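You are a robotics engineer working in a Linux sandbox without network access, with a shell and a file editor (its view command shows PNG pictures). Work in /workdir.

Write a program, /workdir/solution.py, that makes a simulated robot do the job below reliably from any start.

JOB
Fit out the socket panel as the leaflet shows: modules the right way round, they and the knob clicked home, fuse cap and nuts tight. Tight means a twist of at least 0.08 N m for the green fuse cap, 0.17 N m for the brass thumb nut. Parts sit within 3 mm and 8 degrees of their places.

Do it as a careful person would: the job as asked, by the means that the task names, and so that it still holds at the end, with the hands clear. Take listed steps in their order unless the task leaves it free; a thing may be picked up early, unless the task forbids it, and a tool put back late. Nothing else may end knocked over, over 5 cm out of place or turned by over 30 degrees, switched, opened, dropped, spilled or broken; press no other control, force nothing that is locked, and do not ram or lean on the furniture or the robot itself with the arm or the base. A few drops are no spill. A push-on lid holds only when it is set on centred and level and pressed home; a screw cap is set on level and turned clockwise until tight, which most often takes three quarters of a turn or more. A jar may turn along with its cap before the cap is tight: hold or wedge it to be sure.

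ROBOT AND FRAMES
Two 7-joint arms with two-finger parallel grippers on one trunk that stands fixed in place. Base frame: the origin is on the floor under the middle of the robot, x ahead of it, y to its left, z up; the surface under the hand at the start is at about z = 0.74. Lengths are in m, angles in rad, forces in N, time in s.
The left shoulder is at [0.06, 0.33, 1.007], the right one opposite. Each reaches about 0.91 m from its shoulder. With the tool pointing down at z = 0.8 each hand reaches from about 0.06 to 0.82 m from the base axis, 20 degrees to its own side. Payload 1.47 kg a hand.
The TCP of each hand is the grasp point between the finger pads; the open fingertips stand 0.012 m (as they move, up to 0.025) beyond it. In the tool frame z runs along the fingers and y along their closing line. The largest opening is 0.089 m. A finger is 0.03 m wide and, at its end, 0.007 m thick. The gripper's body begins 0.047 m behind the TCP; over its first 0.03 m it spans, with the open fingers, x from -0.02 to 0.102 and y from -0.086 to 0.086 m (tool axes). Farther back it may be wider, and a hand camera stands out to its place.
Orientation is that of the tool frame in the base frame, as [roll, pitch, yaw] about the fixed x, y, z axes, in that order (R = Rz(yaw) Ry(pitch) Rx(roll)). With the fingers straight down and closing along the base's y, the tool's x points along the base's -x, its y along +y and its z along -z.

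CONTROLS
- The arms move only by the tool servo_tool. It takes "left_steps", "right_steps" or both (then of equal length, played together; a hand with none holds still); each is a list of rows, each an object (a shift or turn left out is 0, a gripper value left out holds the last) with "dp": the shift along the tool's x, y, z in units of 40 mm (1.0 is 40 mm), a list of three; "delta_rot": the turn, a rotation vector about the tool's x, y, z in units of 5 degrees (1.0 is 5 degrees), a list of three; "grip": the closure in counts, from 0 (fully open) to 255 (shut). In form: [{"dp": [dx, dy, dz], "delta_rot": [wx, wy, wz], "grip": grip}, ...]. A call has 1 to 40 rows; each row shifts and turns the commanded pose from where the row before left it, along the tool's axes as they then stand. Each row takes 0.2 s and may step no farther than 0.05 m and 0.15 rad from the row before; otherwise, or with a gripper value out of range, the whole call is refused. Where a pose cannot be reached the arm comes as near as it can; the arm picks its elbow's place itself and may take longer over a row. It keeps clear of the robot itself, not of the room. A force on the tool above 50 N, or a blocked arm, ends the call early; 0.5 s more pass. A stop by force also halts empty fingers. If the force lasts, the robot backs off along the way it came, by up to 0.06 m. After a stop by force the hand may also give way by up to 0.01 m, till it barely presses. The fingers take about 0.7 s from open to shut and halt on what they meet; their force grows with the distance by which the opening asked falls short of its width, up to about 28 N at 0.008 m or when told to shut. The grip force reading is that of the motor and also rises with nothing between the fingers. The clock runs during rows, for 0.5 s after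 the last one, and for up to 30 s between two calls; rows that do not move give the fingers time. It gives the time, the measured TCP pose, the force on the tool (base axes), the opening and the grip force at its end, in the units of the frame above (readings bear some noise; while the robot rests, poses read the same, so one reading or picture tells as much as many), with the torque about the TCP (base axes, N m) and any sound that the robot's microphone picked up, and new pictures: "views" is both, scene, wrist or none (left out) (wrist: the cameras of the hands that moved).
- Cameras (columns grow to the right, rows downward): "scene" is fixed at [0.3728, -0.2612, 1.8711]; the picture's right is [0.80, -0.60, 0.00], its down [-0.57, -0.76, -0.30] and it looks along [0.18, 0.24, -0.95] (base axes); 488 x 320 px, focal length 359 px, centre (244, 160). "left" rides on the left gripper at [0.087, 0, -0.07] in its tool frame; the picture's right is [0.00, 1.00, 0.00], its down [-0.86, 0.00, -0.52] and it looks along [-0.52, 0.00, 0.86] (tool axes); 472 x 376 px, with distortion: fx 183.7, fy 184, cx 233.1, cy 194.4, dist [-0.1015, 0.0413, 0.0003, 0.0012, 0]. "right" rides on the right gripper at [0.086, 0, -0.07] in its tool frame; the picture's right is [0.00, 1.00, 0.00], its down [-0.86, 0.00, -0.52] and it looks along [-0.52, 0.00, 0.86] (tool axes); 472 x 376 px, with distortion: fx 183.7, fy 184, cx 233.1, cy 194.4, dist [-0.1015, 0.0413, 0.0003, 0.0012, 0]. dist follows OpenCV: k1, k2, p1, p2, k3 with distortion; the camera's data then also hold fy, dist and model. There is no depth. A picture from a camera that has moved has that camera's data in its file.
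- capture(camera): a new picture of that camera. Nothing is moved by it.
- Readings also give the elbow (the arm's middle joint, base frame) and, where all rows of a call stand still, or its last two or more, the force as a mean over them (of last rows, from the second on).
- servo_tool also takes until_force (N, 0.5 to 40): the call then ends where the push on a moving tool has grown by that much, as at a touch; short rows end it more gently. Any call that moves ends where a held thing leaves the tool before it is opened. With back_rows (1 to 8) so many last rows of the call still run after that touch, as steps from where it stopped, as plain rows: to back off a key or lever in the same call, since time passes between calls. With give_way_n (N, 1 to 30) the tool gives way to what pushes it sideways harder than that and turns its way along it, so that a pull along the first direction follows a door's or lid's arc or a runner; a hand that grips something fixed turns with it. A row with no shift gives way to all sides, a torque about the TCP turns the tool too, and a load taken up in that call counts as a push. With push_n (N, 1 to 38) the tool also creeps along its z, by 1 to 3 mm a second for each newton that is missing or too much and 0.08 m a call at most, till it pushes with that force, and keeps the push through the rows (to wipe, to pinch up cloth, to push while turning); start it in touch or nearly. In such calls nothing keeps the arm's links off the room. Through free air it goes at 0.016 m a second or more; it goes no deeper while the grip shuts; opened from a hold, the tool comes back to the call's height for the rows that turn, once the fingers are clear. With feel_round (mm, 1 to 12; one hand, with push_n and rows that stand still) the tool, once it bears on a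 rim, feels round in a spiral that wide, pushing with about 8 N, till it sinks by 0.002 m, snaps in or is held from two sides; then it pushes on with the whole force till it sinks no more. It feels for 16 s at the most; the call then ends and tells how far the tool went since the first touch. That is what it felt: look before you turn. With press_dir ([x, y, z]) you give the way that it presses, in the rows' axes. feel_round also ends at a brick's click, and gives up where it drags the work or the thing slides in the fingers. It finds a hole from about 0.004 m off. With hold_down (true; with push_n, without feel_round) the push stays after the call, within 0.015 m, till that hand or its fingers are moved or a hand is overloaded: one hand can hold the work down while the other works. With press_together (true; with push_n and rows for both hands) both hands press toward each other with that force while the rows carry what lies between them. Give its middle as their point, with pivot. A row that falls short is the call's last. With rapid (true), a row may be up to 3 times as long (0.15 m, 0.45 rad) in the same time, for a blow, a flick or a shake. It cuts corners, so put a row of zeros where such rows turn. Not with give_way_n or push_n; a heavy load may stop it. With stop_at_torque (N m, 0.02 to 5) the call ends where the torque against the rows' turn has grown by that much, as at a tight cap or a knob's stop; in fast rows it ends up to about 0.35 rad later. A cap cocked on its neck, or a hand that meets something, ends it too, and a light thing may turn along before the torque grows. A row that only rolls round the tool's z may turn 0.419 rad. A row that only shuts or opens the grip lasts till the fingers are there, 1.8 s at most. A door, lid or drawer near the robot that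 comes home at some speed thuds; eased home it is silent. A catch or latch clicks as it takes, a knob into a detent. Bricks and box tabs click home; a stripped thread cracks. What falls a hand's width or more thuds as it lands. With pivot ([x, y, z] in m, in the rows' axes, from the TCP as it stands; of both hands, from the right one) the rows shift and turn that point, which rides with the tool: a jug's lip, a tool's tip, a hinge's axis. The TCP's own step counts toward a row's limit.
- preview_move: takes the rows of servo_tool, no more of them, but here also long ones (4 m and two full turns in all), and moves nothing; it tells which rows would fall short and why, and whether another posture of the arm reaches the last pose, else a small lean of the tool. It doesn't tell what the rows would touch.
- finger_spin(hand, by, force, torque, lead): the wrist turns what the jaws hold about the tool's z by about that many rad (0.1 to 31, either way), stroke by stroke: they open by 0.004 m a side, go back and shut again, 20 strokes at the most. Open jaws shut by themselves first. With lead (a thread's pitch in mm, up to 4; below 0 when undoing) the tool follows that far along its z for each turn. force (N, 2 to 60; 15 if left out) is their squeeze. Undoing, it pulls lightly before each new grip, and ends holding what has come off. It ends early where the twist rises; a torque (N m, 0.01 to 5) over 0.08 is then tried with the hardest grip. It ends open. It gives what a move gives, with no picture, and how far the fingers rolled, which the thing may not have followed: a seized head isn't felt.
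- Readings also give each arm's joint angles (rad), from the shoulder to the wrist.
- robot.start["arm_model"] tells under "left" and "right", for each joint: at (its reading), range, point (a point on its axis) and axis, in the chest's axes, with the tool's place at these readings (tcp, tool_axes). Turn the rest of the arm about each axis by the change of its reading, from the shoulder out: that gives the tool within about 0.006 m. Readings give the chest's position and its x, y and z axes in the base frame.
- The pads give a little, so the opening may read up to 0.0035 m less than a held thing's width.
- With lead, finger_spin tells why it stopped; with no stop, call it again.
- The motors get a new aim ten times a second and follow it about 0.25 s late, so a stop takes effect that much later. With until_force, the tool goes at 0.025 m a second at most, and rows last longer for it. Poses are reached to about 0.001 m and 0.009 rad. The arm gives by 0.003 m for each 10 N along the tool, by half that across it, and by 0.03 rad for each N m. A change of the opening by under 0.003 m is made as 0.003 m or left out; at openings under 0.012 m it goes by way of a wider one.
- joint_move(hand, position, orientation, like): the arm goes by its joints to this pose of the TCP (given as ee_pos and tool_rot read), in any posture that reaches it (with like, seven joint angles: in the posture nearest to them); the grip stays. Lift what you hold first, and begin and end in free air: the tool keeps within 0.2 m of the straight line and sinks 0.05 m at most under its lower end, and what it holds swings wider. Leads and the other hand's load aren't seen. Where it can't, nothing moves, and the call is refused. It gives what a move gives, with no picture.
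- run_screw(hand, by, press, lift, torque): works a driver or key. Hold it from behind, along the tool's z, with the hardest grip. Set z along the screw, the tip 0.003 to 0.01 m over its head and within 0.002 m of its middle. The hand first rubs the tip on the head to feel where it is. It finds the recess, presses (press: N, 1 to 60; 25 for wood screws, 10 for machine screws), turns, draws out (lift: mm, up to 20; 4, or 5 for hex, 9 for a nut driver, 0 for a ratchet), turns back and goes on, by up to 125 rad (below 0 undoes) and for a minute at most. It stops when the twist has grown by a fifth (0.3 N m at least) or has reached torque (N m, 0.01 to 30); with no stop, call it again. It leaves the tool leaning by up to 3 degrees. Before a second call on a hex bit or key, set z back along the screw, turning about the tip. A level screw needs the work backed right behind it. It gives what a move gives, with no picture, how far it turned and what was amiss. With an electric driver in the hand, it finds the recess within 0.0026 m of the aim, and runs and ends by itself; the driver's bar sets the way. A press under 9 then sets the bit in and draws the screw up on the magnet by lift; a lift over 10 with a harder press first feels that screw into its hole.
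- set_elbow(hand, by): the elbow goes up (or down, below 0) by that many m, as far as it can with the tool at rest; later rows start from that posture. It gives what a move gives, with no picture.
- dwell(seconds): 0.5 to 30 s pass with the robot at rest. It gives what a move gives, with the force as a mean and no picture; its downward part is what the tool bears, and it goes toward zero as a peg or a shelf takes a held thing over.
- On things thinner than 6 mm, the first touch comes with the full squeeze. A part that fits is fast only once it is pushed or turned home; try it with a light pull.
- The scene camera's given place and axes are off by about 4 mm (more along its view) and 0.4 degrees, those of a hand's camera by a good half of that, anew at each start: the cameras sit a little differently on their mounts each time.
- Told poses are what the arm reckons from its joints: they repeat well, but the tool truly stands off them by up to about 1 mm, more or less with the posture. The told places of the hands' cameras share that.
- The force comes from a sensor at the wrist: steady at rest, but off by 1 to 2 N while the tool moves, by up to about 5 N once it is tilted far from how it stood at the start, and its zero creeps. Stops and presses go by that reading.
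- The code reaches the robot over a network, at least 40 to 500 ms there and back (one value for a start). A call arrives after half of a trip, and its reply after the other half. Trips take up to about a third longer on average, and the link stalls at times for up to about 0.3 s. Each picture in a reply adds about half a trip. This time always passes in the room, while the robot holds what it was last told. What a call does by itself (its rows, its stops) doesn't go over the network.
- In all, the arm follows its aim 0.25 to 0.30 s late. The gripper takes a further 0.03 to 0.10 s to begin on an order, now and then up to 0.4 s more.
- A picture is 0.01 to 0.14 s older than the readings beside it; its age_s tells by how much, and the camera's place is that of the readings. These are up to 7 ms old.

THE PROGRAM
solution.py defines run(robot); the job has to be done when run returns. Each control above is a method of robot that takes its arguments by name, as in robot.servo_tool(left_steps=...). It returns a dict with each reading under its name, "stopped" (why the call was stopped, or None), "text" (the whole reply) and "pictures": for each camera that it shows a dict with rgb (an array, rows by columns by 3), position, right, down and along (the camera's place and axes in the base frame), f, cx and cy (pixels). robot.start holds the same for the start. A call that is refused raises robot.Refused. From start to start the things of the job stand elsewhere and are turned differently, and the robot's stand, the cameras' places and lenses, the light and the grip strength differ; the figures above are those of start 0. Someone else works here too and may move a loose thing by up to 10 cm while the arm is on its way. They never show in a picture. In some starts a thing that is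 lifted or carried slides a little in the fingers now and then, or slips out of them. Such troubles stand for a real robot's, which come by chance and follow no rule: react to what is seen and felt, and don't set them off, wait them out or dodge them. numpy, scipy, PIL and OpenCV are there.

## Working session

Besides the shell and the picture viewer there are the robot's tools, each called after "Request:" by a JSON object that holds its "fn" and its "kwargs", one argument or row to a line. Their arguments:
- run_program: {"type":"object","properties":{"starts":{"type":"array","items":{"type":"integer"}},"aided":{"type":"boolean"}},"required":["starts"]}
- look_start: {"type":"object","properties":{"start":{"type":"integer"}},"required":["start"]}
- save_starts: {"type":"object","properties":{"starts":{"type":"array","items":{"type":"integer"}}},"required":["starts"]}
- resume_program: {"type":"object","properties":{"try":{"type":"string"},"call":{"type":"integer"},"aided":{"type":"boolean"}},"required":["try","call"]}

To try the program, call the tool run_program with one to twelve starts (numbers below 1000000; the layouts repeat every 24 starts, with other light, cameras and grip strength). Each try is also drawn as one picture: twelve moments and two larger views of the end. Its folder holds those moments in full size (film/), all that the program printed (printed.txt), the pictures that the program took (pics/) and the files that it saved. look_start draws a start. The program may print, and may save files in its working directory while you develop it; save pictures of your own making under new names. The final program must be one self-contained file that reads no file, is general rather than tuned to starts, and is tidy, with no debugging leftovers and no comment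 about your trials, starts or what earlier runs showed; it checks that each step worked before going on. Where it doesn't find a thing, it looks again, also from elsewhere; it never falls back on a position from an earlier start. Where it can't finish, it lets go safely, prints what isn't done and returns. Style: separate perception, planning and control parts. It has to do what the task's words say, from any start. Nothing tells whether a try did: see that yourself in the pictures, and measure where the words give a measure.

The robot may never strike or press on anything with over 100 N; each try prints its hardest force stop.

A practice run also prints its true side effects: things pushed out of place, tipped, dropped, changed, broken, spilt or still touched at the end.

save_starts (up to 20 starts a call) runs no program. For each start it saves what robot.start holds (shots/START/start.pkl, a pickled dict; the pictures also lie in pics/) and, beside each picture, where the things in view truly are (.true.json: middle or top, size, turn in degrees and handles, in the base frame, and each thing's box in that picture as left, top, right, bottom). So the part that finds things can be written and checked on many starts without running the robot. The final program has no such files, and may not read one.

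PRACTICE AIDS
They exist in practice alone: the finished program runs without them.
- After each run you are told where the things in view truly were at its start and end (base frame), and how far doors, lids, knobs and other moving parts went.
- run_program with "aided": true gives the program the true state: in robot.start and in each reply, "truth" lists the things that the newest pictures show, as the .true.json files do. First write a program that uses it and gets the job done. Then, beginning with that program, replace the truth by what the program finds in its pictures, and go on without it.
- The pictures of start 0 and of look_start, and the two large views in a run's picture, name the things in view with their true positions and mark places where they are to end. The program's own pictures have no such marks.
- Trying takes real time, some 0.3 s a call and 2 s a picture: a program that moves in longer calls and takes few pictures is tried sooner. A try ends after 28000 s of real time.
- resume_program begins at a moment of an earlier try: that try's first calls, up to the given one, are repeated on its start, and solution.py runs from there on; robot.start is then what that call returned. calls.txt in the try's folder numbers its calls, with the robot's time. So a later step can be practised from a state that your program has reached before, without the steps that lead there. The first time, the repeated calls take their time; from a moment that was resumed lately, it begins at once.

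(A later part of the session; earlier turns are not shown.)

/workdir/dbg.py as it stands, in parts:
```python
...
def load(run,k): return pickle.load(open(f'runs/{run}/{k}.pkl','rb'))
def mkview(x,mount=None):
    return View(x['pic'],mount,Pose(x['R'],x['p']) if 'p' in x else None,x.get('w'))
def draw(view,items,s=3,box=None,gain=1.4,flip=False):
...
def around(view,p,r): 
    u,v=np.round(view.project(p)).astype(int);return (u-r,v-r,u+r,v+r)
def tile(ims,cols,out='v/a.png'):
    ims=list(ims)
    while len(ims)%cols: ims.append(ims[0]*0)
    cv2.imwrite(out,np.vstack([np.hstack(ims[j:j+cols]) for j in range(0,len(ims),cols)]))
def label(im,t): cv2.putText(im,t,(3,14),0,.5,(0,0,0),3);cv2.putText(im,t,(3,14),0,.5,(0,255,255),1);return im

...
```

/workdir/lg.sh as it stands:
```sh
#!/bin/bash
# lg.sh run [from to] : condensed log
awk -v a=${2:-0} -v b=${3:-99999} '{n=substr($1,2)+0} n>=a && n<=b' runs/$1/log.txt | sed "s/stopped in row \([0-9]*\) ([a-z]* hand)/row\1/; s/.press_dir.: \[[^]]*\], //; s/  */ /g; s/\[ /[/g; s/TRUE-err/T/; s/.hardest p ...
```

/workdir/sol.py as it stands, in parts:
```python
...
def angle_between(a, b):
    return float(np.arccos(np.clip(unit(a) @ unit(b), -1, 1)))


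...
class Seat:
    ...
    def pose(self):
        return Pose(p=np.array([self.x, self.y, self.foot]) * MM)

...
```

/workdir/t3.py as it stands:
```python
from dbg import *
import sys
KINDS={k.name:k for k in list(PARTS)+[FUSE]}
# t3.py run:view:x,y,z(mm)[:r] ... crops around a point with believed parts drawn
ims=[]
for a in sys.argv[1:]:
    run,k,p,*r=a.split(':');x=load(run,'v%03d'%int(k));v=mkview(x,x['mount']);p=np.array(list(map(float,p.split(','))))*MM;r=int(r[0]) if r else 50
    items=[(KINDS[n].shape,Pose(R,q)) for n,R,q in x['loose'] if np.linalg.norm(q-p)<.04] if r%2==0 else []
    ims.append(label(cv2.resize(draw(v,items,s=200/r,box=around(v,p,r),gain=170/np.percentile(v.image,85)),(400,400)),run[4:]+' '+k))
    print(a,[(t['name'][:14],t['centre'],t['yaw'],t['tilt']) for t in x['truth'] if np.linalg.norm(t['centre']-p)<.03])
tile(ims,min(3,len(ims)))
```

```bash
cd /workdir && ./lg.sh 021_start5 298 470 | cut -c1-210 | grep -v "ORIENT\|PANEL"
```

```text
298 ===== FLIP the timer knob at 86 mm in the wide row
298 PLAN right (573.5 -375.1 770.2 tw2 ln-18) w24/38 -> (348.2 -21.5 766.1 tw105 ln72) relay 2.68
302 view 0 right
302 AGAIN True 0.59/0.44 d[2.7 0.4 -0. ] r[0.0, 0.0, -0.24] T [3.1 0.8 -0. ] yaw 83.0 tilt 0 foot 0.74
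304 r 5 {uf: 5} p [576.5 -375.2 770.8] F [0.3 -0.6 0.4] w37.6 
310 view 1 right
310 HELD 0.43 tool d [-3.2 -0.2 0. ] r [-0. -0. 0.] T [-0.4 -1.2 0.1] yaw -165.0 tilt 90 foot 0.766
311 r 5 {uf: 5} p [348.3 -20.6 777.3] F [0.3 -0.3 0.8] w23.6 
312 r 7 {uf: 3} p [348.3 -20.6 768.6] F [0.3 -0.3 0.2] w23.6 [row6: TOUCH]
318 view 2 left
318 LOOK timer knob SIDE T [-0.3 -1. 0. ] yaw -165.0 tilt 90 foot 0.738
321 view 3 left
321 LOOK timer knob SIDE T [-0.3 -1. 0. ] yaw -165.0 tilt 90 foot 0.738
325 view 4 right
325 LOOK timer knob SIDE T [-0.3 -1. 0. ] yaw -165.0 tilt 90 foot 0.738
327 view 5 right
327 LOOK timer knob SIDE T [-0.3 -1. 0. ] yaw -165.0 tilt 90 foot 0.738
330 view 6 left
330 LOOK timer knob SIDE T [-0.3 -1. 0. ] yaw -165.0 tilt 90 foot 0.738
330 PLAN left (337.8 18.2 770.2 tw105 ln-18) w24/38 -> (347.2 17.6 766.9 tw255 ln72) relay 1.54
335 view 7 left
335 AGAIN True 0.60/0.65 d[0.1 -0.3 0. ] r[0.0, -0.0, 0.26] T [-0.3 -1.3 0. ] yaw -165.0 tilt 90 foot 0.738
337 l 7 {uf: 5} p [338.2 17.8 770. ] F [0.4 -0.2 0.3] w37.6 
340 REFUSED joint_move it found no way there; nothing moved [17. 8. 1. 144. 83. 73. -150.]
344 view 8 left
344 HELD 0.43 tool d [0.6 -0.1 0. ] r [0. 0. -0.] T [-0.4 -1.2 1. ] yaw -9.0 tilt 180 foot 0.77
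345 l 6 {uf: 5} p [347.5 17.2 774.3] F [-0.4 -0.2 -0.3] w23.6 
346 l 8 {uf: 3} p [347.6 18.1 767.3] F [-0.5 -0.6 0.1] w23.6 [row6: TOUCH]
353 view 9 left
353 LOOK timer knob DOWN T [0. -1.4 0. ] yaw -8.0 tilt 180 foot 0.74
356 view 10 right
356 LOOK timer knob DOWN T [0. -1.4 0. ] yaw -8.0 tilt 180 foot 0.74
359 view 11 left
359 LOOK timer knob DOWN T [0. -1.4 0. ] yaw -8.0 tilt 180 foot 0.74
361 view 12 left
361 LOOK timer knob DOWN T [0. -1.4 0. ] yaw -8.0 tilt 180 foot 0.74
364 view 13 right
364 LOOK timer knob DOWN T [0. -1.4 0. ] yaw -8.0 tilt 180 foot 0.74
364 PLAN left (343.0 0.6 768.3 tw-45 ln-0) w24/38 -> (596.1 105.2 815.3 tw-30 ln0) SEATS 0.02
368 view 14 left
368 AGAIN True 0.66/0.68 d[0.5 0. -0. ] r[0.0, 0.0, 0.0] T [0.5 -1.4 -0. ] yaw -8.0 tilt 180 foot 0.74
370 l 5 {uf: 5} p [343.9 0.9 768.3] F [0.2 -0.2 0.7] w38.0 
373 POSTURE-DIFF [23. 28. 0. 98. -0. 53. -7.]
374 joint l 0 p [500.7 47.5 842.7] F [2.8 5.6 0.2] w0.0 [stopped (left hand): the held thing left the tool]
374 FLIPPED FIT FAILED the left arm was stopped (left hand): the held thing left the tool
378 view 15 right
378 SEARCHED timer knob [(0.49, array([442.7, -19.7, 752. ]))]
378 ===== the timer knob at 86 mm in the wide row real 491
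378 PLAN right (442.7 -19.7 769.3 tw-2 ln-0) w24/38 -> (402.5 0.0 769.3 tw60 ln-0) relay 2.24
381 view 16 right
381 AGAIN True 0.66/0.58 d[-2.6 -0.2 -0. ] r[-0.0, -0.0, 4.83] T [-2. -0.2 -0. ] yaw -88.0 tilt 90 foot 0.737
383 r 7 {uf: 5} p [440.4 -19. 769.1] F [-0.1 -0.2 0.4] w38.0 
389 view 17 right
389 HELD 0.51 tool d [-0.9 0.1 -0. ] r [-0. 0. 0.] T [-1.7 -2.5 0.1] yaw -32.0 tilt 89 foot 0.767
390 r 6 {uf: 5} p [403.2 1.3 777. ] F [0. -0.5 0.1] w23.6 
391 r 7 {uf: 3} p [403.4 1.4 769.2] F [-0.2 -0.5 0.6] w23.6 [row6: TOUCH]
393 PLAN left (412.3 16.6 770.2 tw60 ln-18) w24/38 -> (347.2 17.6 766.9 tw255 ln72) relay 1.34
397 view 18 left
397 AGAIN True 0.60/0.53 d[2.7 -1.4 0. ] r[0.0, -0.0, -1.15] T [-0.4 -2.3 0. ] yaw -30.0 tilt 90 foot 0.736
399 l 7 {uf: 5} p [415.1 14.2 769.9] F [-0.2 -0.2 0.3] w38.0 
402 REFUSED joint_move it found no way there; nothing moved [16. 13. 1. 143. 85. 72. -155.]
406 view 19 left
406 HELD 0.58 tool d [0.2 -0.2 0. ] r [-0. 0. -0.] T [0. -1.2 -1.4] yaw 102.0 tilt 1 foot 0.771
407 l 6 {uf: 5} p [347.6 16.9 774.1] F [0.4 -0.1 0.1] w24.0 
408 l 8 {uf: 3} p [347.2 17.2 767.7] F [-0.6 0.9 1.6] w24.0 [row6: TOUCH]
410 PLAN left (342.7 -0.2 768.3 tw-45 ln-0) w24/38 -> (596.1 105.2 815.3 tw-30 ln0) SEATS 0.02
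412 POSTURE-DIFF [49. 1. 0. 133. -0. 47. 4.]
415 view 20 left
415 AGAIN True 0.58/0.66 d[0.5 0.4 -0. ] r[0.0, 0.0, 0.0] T [1.2 -1.8 -0. ] yaw 101.0 tilt 0 foot 0.74
417 l 5 {uf: 5} p [343.5 0.4 768.8] F [0.1 -0.1 0.6] w39.2 
423 view 21 left
423 HELD 0.37 tool d [-1.2 0. 0. ] r [-0. 0. 0.] T [0.8 -1.2 0.6] yaw 116.0 tilt 0 foot 0.811
425 l 9 {uf: 4} p [597.7 103.9 817.2] F [-0.1 0. 1. ] w24.0 [row9: TOUCH]
425 OFFERED d[0.3 0. 1.3] r[-0.06, -0.03, -0.08]
426 l 13 {push_n: 38, gw: 2} p [598.6 103.2 812.5] F [-1.4 0.6 38.6] w24.0 [heard: snap]
427 l 8 {push_n: 1, gw: 1} p [598.1 103.1 812.9] F [2.3 -1. 1.6] w24.0 
429 ===== DROP the fuse at 142 mm in the wide row
429 PLAN left (767.0 288.1 791.8 tw-2 ln10) w6/20 -> (592.8 163.1 817.8 tw-15 ln10) SEATS 0.06
432 view 22 left
432 AGAIN True 0.68/0.84 d[-0.4 0.3 0. ] r[-0.0, -0.0, 1.06] T [1.1 -1.7 -2. ] yaw 74.0 tilt 0 foot 0.744
434 l 5 {uf: 5} p [767.1 287.9 792.1] F [0.1 -0.3 0.8] w20.0 
443 view 23 right
447 view 24 left
447 [{name: white cartridge fuse, centre: [0.451, 0.15, 0.743], size: [0.006, 0.006, 0.032], yaw: 136.0, tilt: 90, foot_top_z: [0.739, 0.748]}]
449 view 25 left
449 LOOK fuse T [0. 0. 0.] yaw 136.0 tilt 90 foot 0.739
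452 view 26 left
452 LOOK fuse T [0. 0. 0.] yaw 136.0 tilt 90 foot 0.739
456 view 27 left
456 LOOK fuse T [0. 0. 0.] yaw 136.0 tilt 90 foot 0.739
458 view 28 left
458 LOOK fuse T [0. 0. 0.] yaw 136.0 tilt 90 foot 0.739
460 view 29 left
460 LOOK fuse T [0. 0. 0.] yaw 136.0 tilt 90 foot 0.739
460 ===== the fuse at 142 mm in the wide row real 592
460 PLAN left (447.5 146.4 765.2 tw46 ln0) w32/46 -> (367.7 1.3 765.2 tw-15 ln0) relay 2.50
464 view 30 left
464 FUSE {name: white cartridge fuse, centre: [0.451, 0.15, 0.743], size: [0.006, 0.006, 0.032], yaw: 136.0, tilt: 90, foot_top_z: [0.739, 0.748]} [0.5 0.1 0.7] 136.0
466 l 7 {uf: 5} p [447.9 145.9 764.5] F [-0.7 0. 3.3] w46.4 
468 PRINT Trying again: the fingers did not close on the fuse as planned.
469 PLAN left (447.5 146.4 765.2 tw226 ln-0) w32/46 -> (407.5 -0.0 765.2 tw-0 ln-0) relay 5.20
```

```bash
cd /workdir && ALL=1 ./lg.sh 021_start5 464 478 | cut -c1-170| grep -v "TRIM\|FUSE"; grep "PRINT\|PLAN" runs/021_start5/log.txt | awk '{n=substr($1,2)+0} n>470 && n<590' | cut -c1-150 | head -14;  ./lg.sh 021_start5 589 980 | cut -c1-190 | grep -v "ORIENT\|PANEL\|uf: [35]\|^[0-9]* view\|stop_at_torque\|AGAIN"| awk '/STROKE/{printf "%s%s ",$4,substr($5,1,1);next} /LOOK/{if(++k%5)next} {print}'
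```

```text
464 view 30 left
465 l 2 p [447.6 146.7 775.7] F [-0.2 0. 0.7] w46.4 
466 l 7 {uf: 5} p [447.9 145.9 764.5] F [-0.7 0. 3.3] w46.4 
467 l 1 p [448.4 146.3 766. ] F [-1. 1.1 7.6] w6.0 
468 l 1 p [448. 146.5 765.9] F [0.2 0.1 0.1] w46.0 
468 PRINT Trying again: the fingers did not close on the fuse as planned.
469 l 2 p [447.8 146.5 792.7] F [-0.2 0.1 0.4] w46.0 
469 PLAN left (447.5 146.4 765.2 tw226 ln-0) w32/46 -> (407.5 -0.0 765.2 tw-0 ln-0) relay 5.20
470 l 2 p [447.6 146.5 818.6] F [-0.2 0. 0.4] w46.0 
471 joint l 0 p [448.1 146.5 810.2] F [0.1 -0.4 0.4] w46.0 
472 view 31 left
473 l 2 p [445.9 146.4 775.5] F [0.2 0.5 0.3] w46.0 
474 l 7 {uf: 5} p [446.6 146. 764.5] F [-1. 0.3 3.9] w46.0 
475 l 1 p [447.4 145.9 765.8] F [-1. 0.2 7.6] w6.0 
476 l 1 p [447.2 146. 765.8] F [-0.3 -0.3 0.6] w46.0 
476 PRINT Trying again: the fingers did not close on the fuse as planned.
477 l 2 p [446.8 146.2 793. ] F [-0.1 -0.2 0.3] w46.0 
477 PLAN left (445.1 144.9 768.8 tw226 ln20) w32/46 -> (409.3 -41.8 768.8 tw-15 ln20) relay 4.85
478 l 2 p [446.4 146.1 818.2] F [-0.2 0. 0.6] w46.0 
[476 802s] PRINT Trying again: the fingers did not close on the fuse as planned.
[477 803s] PLAN left (445.1 144.9 768.8 tw226 ln20) w32/46  -> (409.3 -41.8 768.8 tw-15 ln20) relay 4.85
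[484 813s] PRINT Trying again: the fingers did not close on the fuse as planned.
[485 814s] PLAN left (442.9 142.7 769.0 tw46 ln40) w32/46  -> (382.3 2.6 769.0 tw195 ln40) relay 2.89
[493 829s] PRINT Trying again: the fingers did not close on the fuse as planned.
[494 830s] PLAN left (446.5 146.4 765.2 tw46 ln0) w32/46  -> (367.7 1.3 765.2 tw-15 ln0) relay 3.10
[502 842s] PRINT Trying again: the fingers did not close on the fuse as planned.
[503 843s] PLAN left (450.0 150.0 765.5 tw-27 ln0) w14/28 askew -> (372.5 -0.0 765.5 tw-75 ln0) relay 3.16
[509 852s] PRINT Trying again: the fingers met something on their way to the fuse.
[510 853s] PLAN left (448.0 147.8 768.8 tw48 ln20) w32/41  -> (399.6 0.0 768.8 tw-0 ln20) relay 5.31
[519 867s] PRINT Trying again: the fingers did not close on the fuse as planned.
[520 868s] PLAN left (450.0 151.0 765.5 tw-57 ln0) w14/28 askew -> (402.5 -0.0 765.5 tw255 ln0) relay 5.73
[526 878s] PRINT Trying again: the fingers met something on their way to the fuse.
[527 879s] PLAN left (448.7 152.0 767.7 tw123 ln10) w14/28 askew -> (372.5 -2.4 767.7 tw270 ln10) relay 3.22
589 PRINT Trying again: the fingers did not close on the fuse as planned.
589 PRINT SKIP the fuse at 142 mm in the wide row could not be fitted
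590 ===== FLIP the fuse cap at 142 mm in the wide row
590 PLAN left (912.1 370.5 775.3 tw3 ln50) w25/39 -> (376.3 6.5 775.3 tw240 ln50) relay 3.78
602 HELD 0.55 tool d [-1.8 -0. -0. ] r [-0. 0. -0.] T [0. -1.1 -2.6] yaw 45.0 tilt 4 foot 0.769
606 PLAN left (385.2 -7.4 770.2 tw-30 ln-18) w25/39 -> (346.8 55.9 766.6 tw255 ln72) relay 2.44
616 REFUSED joint_move it found no way there; nothing moved [10. 12. 1. 145. 79. 75. -156.]
620 HELD 0.51 tool d [-1.2 -0.2 -0. ] r [-0. 0. 0.] T [-0.1 -0.8 0.7] yaw -15.0 tilt 90 foot 0.768
629 POSTURE-DIFF [46. 2. -0. 142. 0. 36. 31.]
639 LOOK fuse cap SIDE T [6.8 -3. -0.6] yaw -15.0 tilt 90 foot 0.735
639 PLAN left (341.0 29.4 770.2 tw255 ln-18) w25/39 -> (347.1 17.2 764.7 tw255 ln72) relay 1.26
650 HELD 0.54 tool d [-0.6 0. 0. ] r [-0. 0. -0.] T [-0.2 -1.5 0.6] yaw 15.0 tilt 180 foot 0.769
669 LOOK fuse cap DOWN T [-0.4 -2.7 -0.2] yaw 16.0 tilt 180 foot 0.74
669 PLAN left (342.6 0.3 777.3 tw-45 ln-0) w25/39 -> (596.1 162.2 816.3 tw-15 ln0) SEATS 0.01
679 HELD 0.48 tool d [0. 0. -0.] r [0. -0. 0.] T [0.6 -0.7 -0.4] yaw 46.0 tilt 180 foot 0.818
681 l 16 {uf: 4} p [596.9 162.1 826.2] F [0. 0.2 0.6] w24.8 [row12: TOUCH]
681 OFFERED d[0.7 0.2 9.2] r[0.03, -0.01, -0.12]
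682 l 5 {push_n: 10, feel_round: 4} p [597. 161.6 826.2] F [1. -0.7 7.6] w24.8 [the left went: [-0.0005, -0.0003, 0.0]]
683 l 8 {push_n: 1, gw: 1} p [594.8 162.4 826.4] F [0.1 -0.1 0.1] w24.8 
686 HELD 0.48 tool d [0.1 -0. -0. ] r [0. -0. -0.] T [1.2 -0.8 0.5] yaw 45.0 tilt 180 foot 0.817
688 l 16 {uf: 4} p [596.8 162.1 826.3] F [0. 0.1 0.5] w24.8 [row13: TOUCH]
688 OFFERED d[0.7 0.2 9.3] r[0.03, -0.01, -0.29]
689 l 5 {push_n: 10, feel_round: 4} p [596.5 161.1 826. ] F [-1.7 -0.8 8.3] w24.8 [the left went: [-0.0006, -0.0008, 0.0]]
690 l 8 {push_n: 1, gw: 1} p [595. 162.6 826.3] F [-0.5 0.1 0.3] w24.8 
693 HELD 0.48 tool d [-0.3 -0.3 -0. ] r [-0. -0. -0.] T [0.2 -0.8 -0. ] yaw 46.0 tilt 180 foot 0.818
695 l 16 {uf: 4} p [596.4 161.3 826.2] F [-0.4 0.3 0.5] w24.8 [row12: TOUCH]
695 OFFERED d[0.4 -0.4 9.2] r[0.12, 0.09, 0.16]
696 l 5 {push_n: 10, feel_round: 4} p [596.2 160.6 826.1] F [0.7 -0.3 7.9] w24.8 [the left went: [-0.0006, -0.0006, 0.0]]
697 l 8 {push_n: 1, gw: 1} p [594.7 161.3 826.1] F [-0.2 0.4 0.5] w24.8 
698 FLIPPED FIT FAILED the fuse cap at 142 mm in the wide row did not go in
702 HELD 0.56 tool d [-0.1 0.2 0. ] r [-0. -0. -0.] T [0.3 -0.8 0.4] yaw 16.0 tilt 180 foot 0.769
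709 SEARCHED fuse cap [(0.36, array([404.3, 0.6, 753.7]))]
709 ===== the fuse cap at 142 mm in the wide row real 998
709 PLAN left (411.5 12.9 770.2 tw60 ln-18) w25/39 -> (346.8 55.9 766.6 tw255 ln72) relay 2.46
717 REFUSED joint_move it found no way there; nothing moved [10. 12. 1. 145. 79. 75. -156.]
721 HELD 0.51 tool d [-1.2 -0.2 0. ] r [-0. 0. 0.] T [0.6 -1.6 -0.6] yaw 164.0 tilt 90 foot 0.765
725 PLAN left (340.5 29.6 770.2 tw255 ln-18) w25/39 -> (347.1 17.2 764.7 tw255 ln72) relay 1.26
737 HELD 0.49 tool d [-0.4 -0.2 -0. ] r [-0. 0. -0.] T [0.1 -1.3 -0.7] yaw 125.0 tilt 1 foot 0.77
741 PLAN left (343.1 -0.3 777.3 tw-45 ln0) w25/39 -> (596.1 162.2 816.3 tw-15 ln-0) SEATS 0.01
743 POSTURE-DIFF [49. 0. 0. 132. -0. 48. 4.]
753 HELD 0.47 tool d [-2.5 -0.2 0. ] r [-0. -0. -0.] T [0. -0.8 -1.8] yaw 150.0 tilt 0 foot 0.819
755 l 16 {uf: 4} p [598.3 161.1 821.3] F [-0.1 0.4 0. ] w24.8 [row14: TOUCH]
755 OFFERED d[-0.4 0.1 4.4] r[0.03, -0.01, -0.09]
+3.14F +3.14F +3.14F +3.14F +3.14F +2.98T +0.06T 771 ===== the narrow plate at 0 mm in the narrow row real 1103
771 PLAN left (707.0 23.8 778.4 tw-87 ln8) w46/60 -> (529.0 22.7 796.4 tw270 ln8) SEATS 0.09
782 HELD 0.73 tool d [0. -0. -0.3] r [0. -0.1 -0. ] T [0.5 -0.9 -0.4] yaw -90.0 tilt 0 foot 0.805
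788 l 15 {uf: 4} p [529.1 21.4 796.7] F [-0.1 0. -0.2] w46.0 [row15: TOUCH]
788 OFFERED d[0.1 0.1 0.3] r[0.05, -0.1, -0.19]
790 ===== the wide plate at 0 mm in the wide row real 1123
790 PLAN left (784.9 26.0 782.5 tw3 ln30) w13/27 -> (700.6 20.7 782.5 tw-0 ln30) relay 1.33
801 HELD 0.78 tool d [0.4 -0.2 -0.5] r [0.1 0.5 0. ] T [0.8 -1. 1. ] yaw -90.0 tilt 0 foot 0.781
805 PLAN left (704.0 22.9 777.1 tw270 ln8) w56/70 -> (596.0 22.4 795.1 tw270 ln8) SEATS 0.40
816 HELD 0.62 tool d [0.7 -0.5 -0.4] r [0.1 -0.1 -0.1] T [-0. -1.6 0.4] yaw -90.0 tilt 0 foot 0.823
822 l 23 {uf: 4} p [595.9 21.8 795.4] F [0.1 -1.2 -2. ] w56.0 [row23: TOUCH]
822 OFFERED d[0.1 -0.5 0.8] r[0.05, -0.04, 0.06]
824 ===== FLIP the thumb nut at -190 mm in the narrow row
824 PLAN right (678.5 -284.9 770.2 tw74 ln-18) w25/39 -> (348.6 -22.9 766.6 tw105 ln72) relay 2.73
836 HELD 0.44 tool d [-0.7 -0.1 0. ] r [0. -0. -0.] 
857 LOOK thumb nut SIDE 
857 PLAN left (338.1 17.4 770.2 tw105 ln-18) w25/39 -> (347.1 17.2 765.3 tw255 ln72) relay 1.54
862 Traceback (most recent call last):
863 ===== the thumb nut at -190 mm in the narrow row real 1210
867 PLAN left (332.3 9.6 770.2 tw105 ln-18) w25/39 -> (347.1 17.2 765.3 tw255 ln72) relay 1.73
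877 REFUSED joint_move it found no way there; nothing moved [17. 8. 1. 144. 83. 73. -151.]
881 HELD 0.57 tool d [0.4 -0.2 0. ] r [-0. 0. -0.] 
885 PLAN right (342.9 -0.2 768.3 tw45 ln0) w25/39 -> (528.8 -170.2 806.3 tw15 ln0) SEATS 0.01
897 HELD 0.44 tool d [0.5 0.1 0. ] r [0. 0. -0.] T [2.5 0.7 -0. ] yaw -3.0 tilt 180 foot 0.807
899 r 11 {uf: 4} p [528.6 -169.7 816.8] F [0.8 -0.7 0.8] w24.4 [row6: TOUCH]
899 OFFERED d[0.8 -0.2 10.1] r[0.2, 0.05, 0.34]
900 r 5 {push_n: 10, feel_round: 4} p [530.6 -169.2 811.4] F [1.2 -0.6 1. ] w24.4 [the right went: [0.0015, 0.0004, -0.0052], row5: SANK]
+3.15F +3.15F +3.15F +3.14F +3.15F +3.14F +3.15F +3.14F +3.14F +3.14F +3.14F +3.10T +0.32T 928 ===== the thumb nut at -190 mm in the wide row real 1331
928 PLAN right (735.2 -313.6 768.3 tw1 ln-0) w25/39 -> (595.8 -170.3 806.3 tw90 ln0) SEATS 0.07
939 HELD 0.54 tool d [-0.5 0.1 -0. ] r [-0. -0. -0.] T [-0.6 -0.5 0.3] yaw -161.0 tilt 0 foot 0.806
941 r 10 {uf: 4} p [595.8 -169.4 811.1] F [1.7 -1.6 1.2] w24.4 [row8: TOUCH]
941 OFFERED d[0.5 -0.2 4.8] r[-0.11, -0.09, -0.17]
942 r 5 {push_n: 10, feel_round: 4} p [595.5 -169.7 810.3] F [-1.4 -3.2 14.5] w24.0 [the right went: [-0.0004, -0.0002, -0.001]]
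943 r 8 {push_n: 1, gw: 1} p [595.5 -170. 810.8] F [1. -0.2 0.5] w24.0 
+3.14F +3.14F +3.14F +3.15F +3.14F +3.15F +3.14F +3.15F +3.14F +3.14F +3.14F +3.14F +1.10T +0.10T 973 PRINT Stopping: end of experiment.
974 PRINT Not fitted: fuse, thumb nut, thumb nut.
```

```bash
cd /workdir && grep -B1 "LOOK fuse cap\|LOOK thumb" runs/021_start5/log.txt | grep -o "view [0-9]*" | tr '\n' ' '; sed -n '/^\[862/,+6p' runs/021_start5/log.txt | cut -c1-200 | tail -8; grep -A12 Traceback runs/021_start5/log.txt | tail -4 | cut -c1-200; python3 t3.py 021_start5:23:451,150,743:31 021_start5:24:451,150,743:31 021_start5:25:451,150,743:41 021_start5:26:451,150,743:41 021_start5:28:451,150,743:41 021_start5:30:451,150,743:41 | cut -c1-150
```

```text
view 51 view 52 view 53 view 54 view 55 view 58 view 59 view 60 view 61 view 62 view 83 view 84 view 85 view 86 view 87 [862 1468s]   view 88 left
[862 1468s] AGAIN True 0.57/0.72 d[-5.3 -7.   0. ] r[0.0, 0.0, 3.38] 
[862 1468s] Traceback (most recent call last):
  File "solution.py", line 2058, in _fill4
    if _flipped(job,seat):
       ~~~~~~~~^^^^^^^^^^
  File "solution.py", line 2045, in _flipped
    ~~~~~~~~~^^^^^^^^^^^^^^^^^^^^^^^^
  File "solution.py", line 1673, in pick
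    self.confirm(stand or part, arm.look())
    ~~~~~~~~~~~~^^^^^^^^^^^^^^^^^^^^^^^^^^^
021_start5:23:451,150,743:31 [('white cartridg', [0.451, 0.15, 0.743], 136.0, 90)]
021_start5:24:451,150,743:31 [('white cartridg', [0.451, 0.15, 0.743], 136.0, 90)]
021_start5:25:451,150,743:41 [('white cartridg', [0.451, 0.15, 0.743], 136.0, 90)]
021_start5:26:451,150,743:41 [('white cartridg', [0.451, 0.15, 0.743], 136.0, 90)]
021_start5:28:451,150,743:41 [('white cartridg', [0.451, 0.15, 0.743], 136.0, 90)]
021_start5:30:451,150,743:41 [('white cartridg', [0.451, 0.15, 0.743], 136.0, 90)]
```

View /workdir/v/a.png

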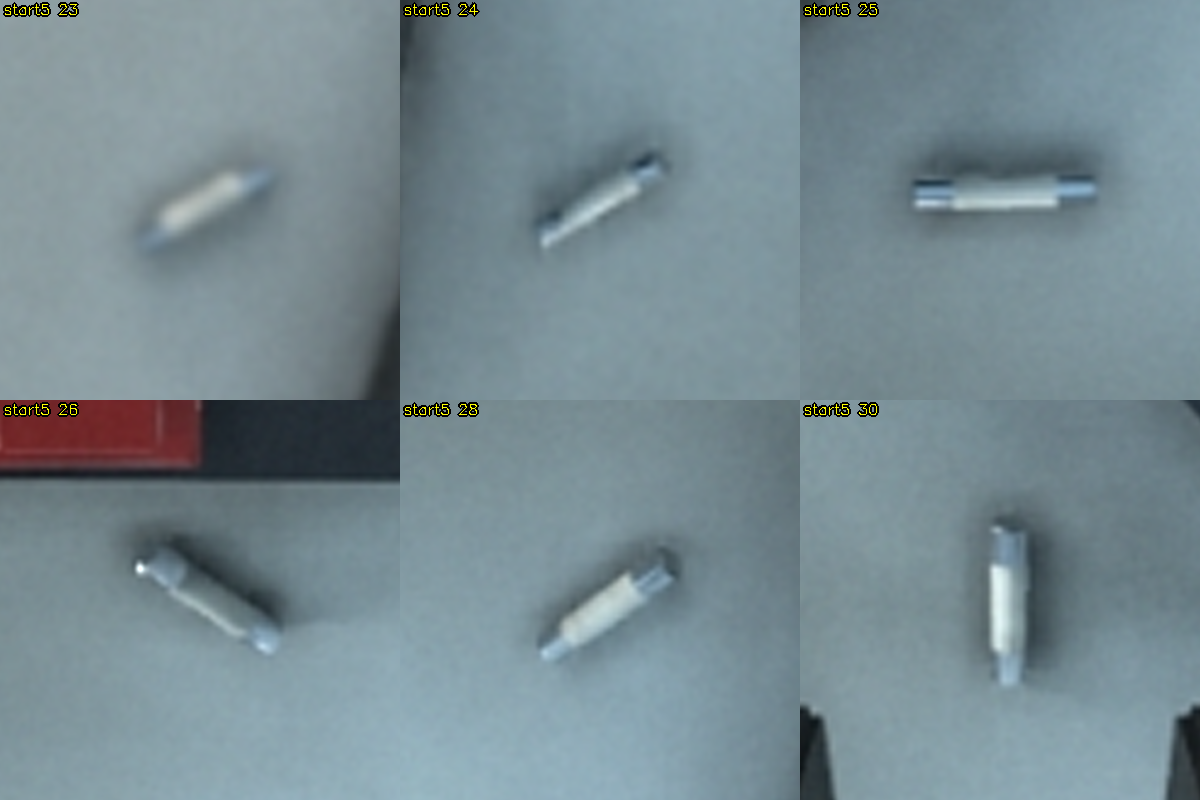

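```bash
cd /workdir && cat > t6.py <<'EOF'
from dbg import *
import sys
ims=[]
for a in sys.argv[2:]:
    k,name=a.split(':');x=load(sys.argv[1],'v%03d'%int(k));v=mkview(x,x['mount'])
    T=[t for t in x['truth'] if name in t['name']];t=min(T,key=lambda t:angle_between(t['centre']-v.eye,v.pose.R[:,2]));r=26
    ims.append(label(cv2.resize(draw(v,[],s=120/r,box=around(v,np.array(t['centre']),r),gain=200/np.percentile(v.image,85)),(240,240)),'%s t%d'%(k,t['tilt'])))
tile(ims,5)
EOF
python3 t6.py 021_start5 {2,3,4,5,6,9,10,11,14,20}:knob {51,52,53,54,55,58,59,60,63,76}:cap
```

```text
(no output)
```

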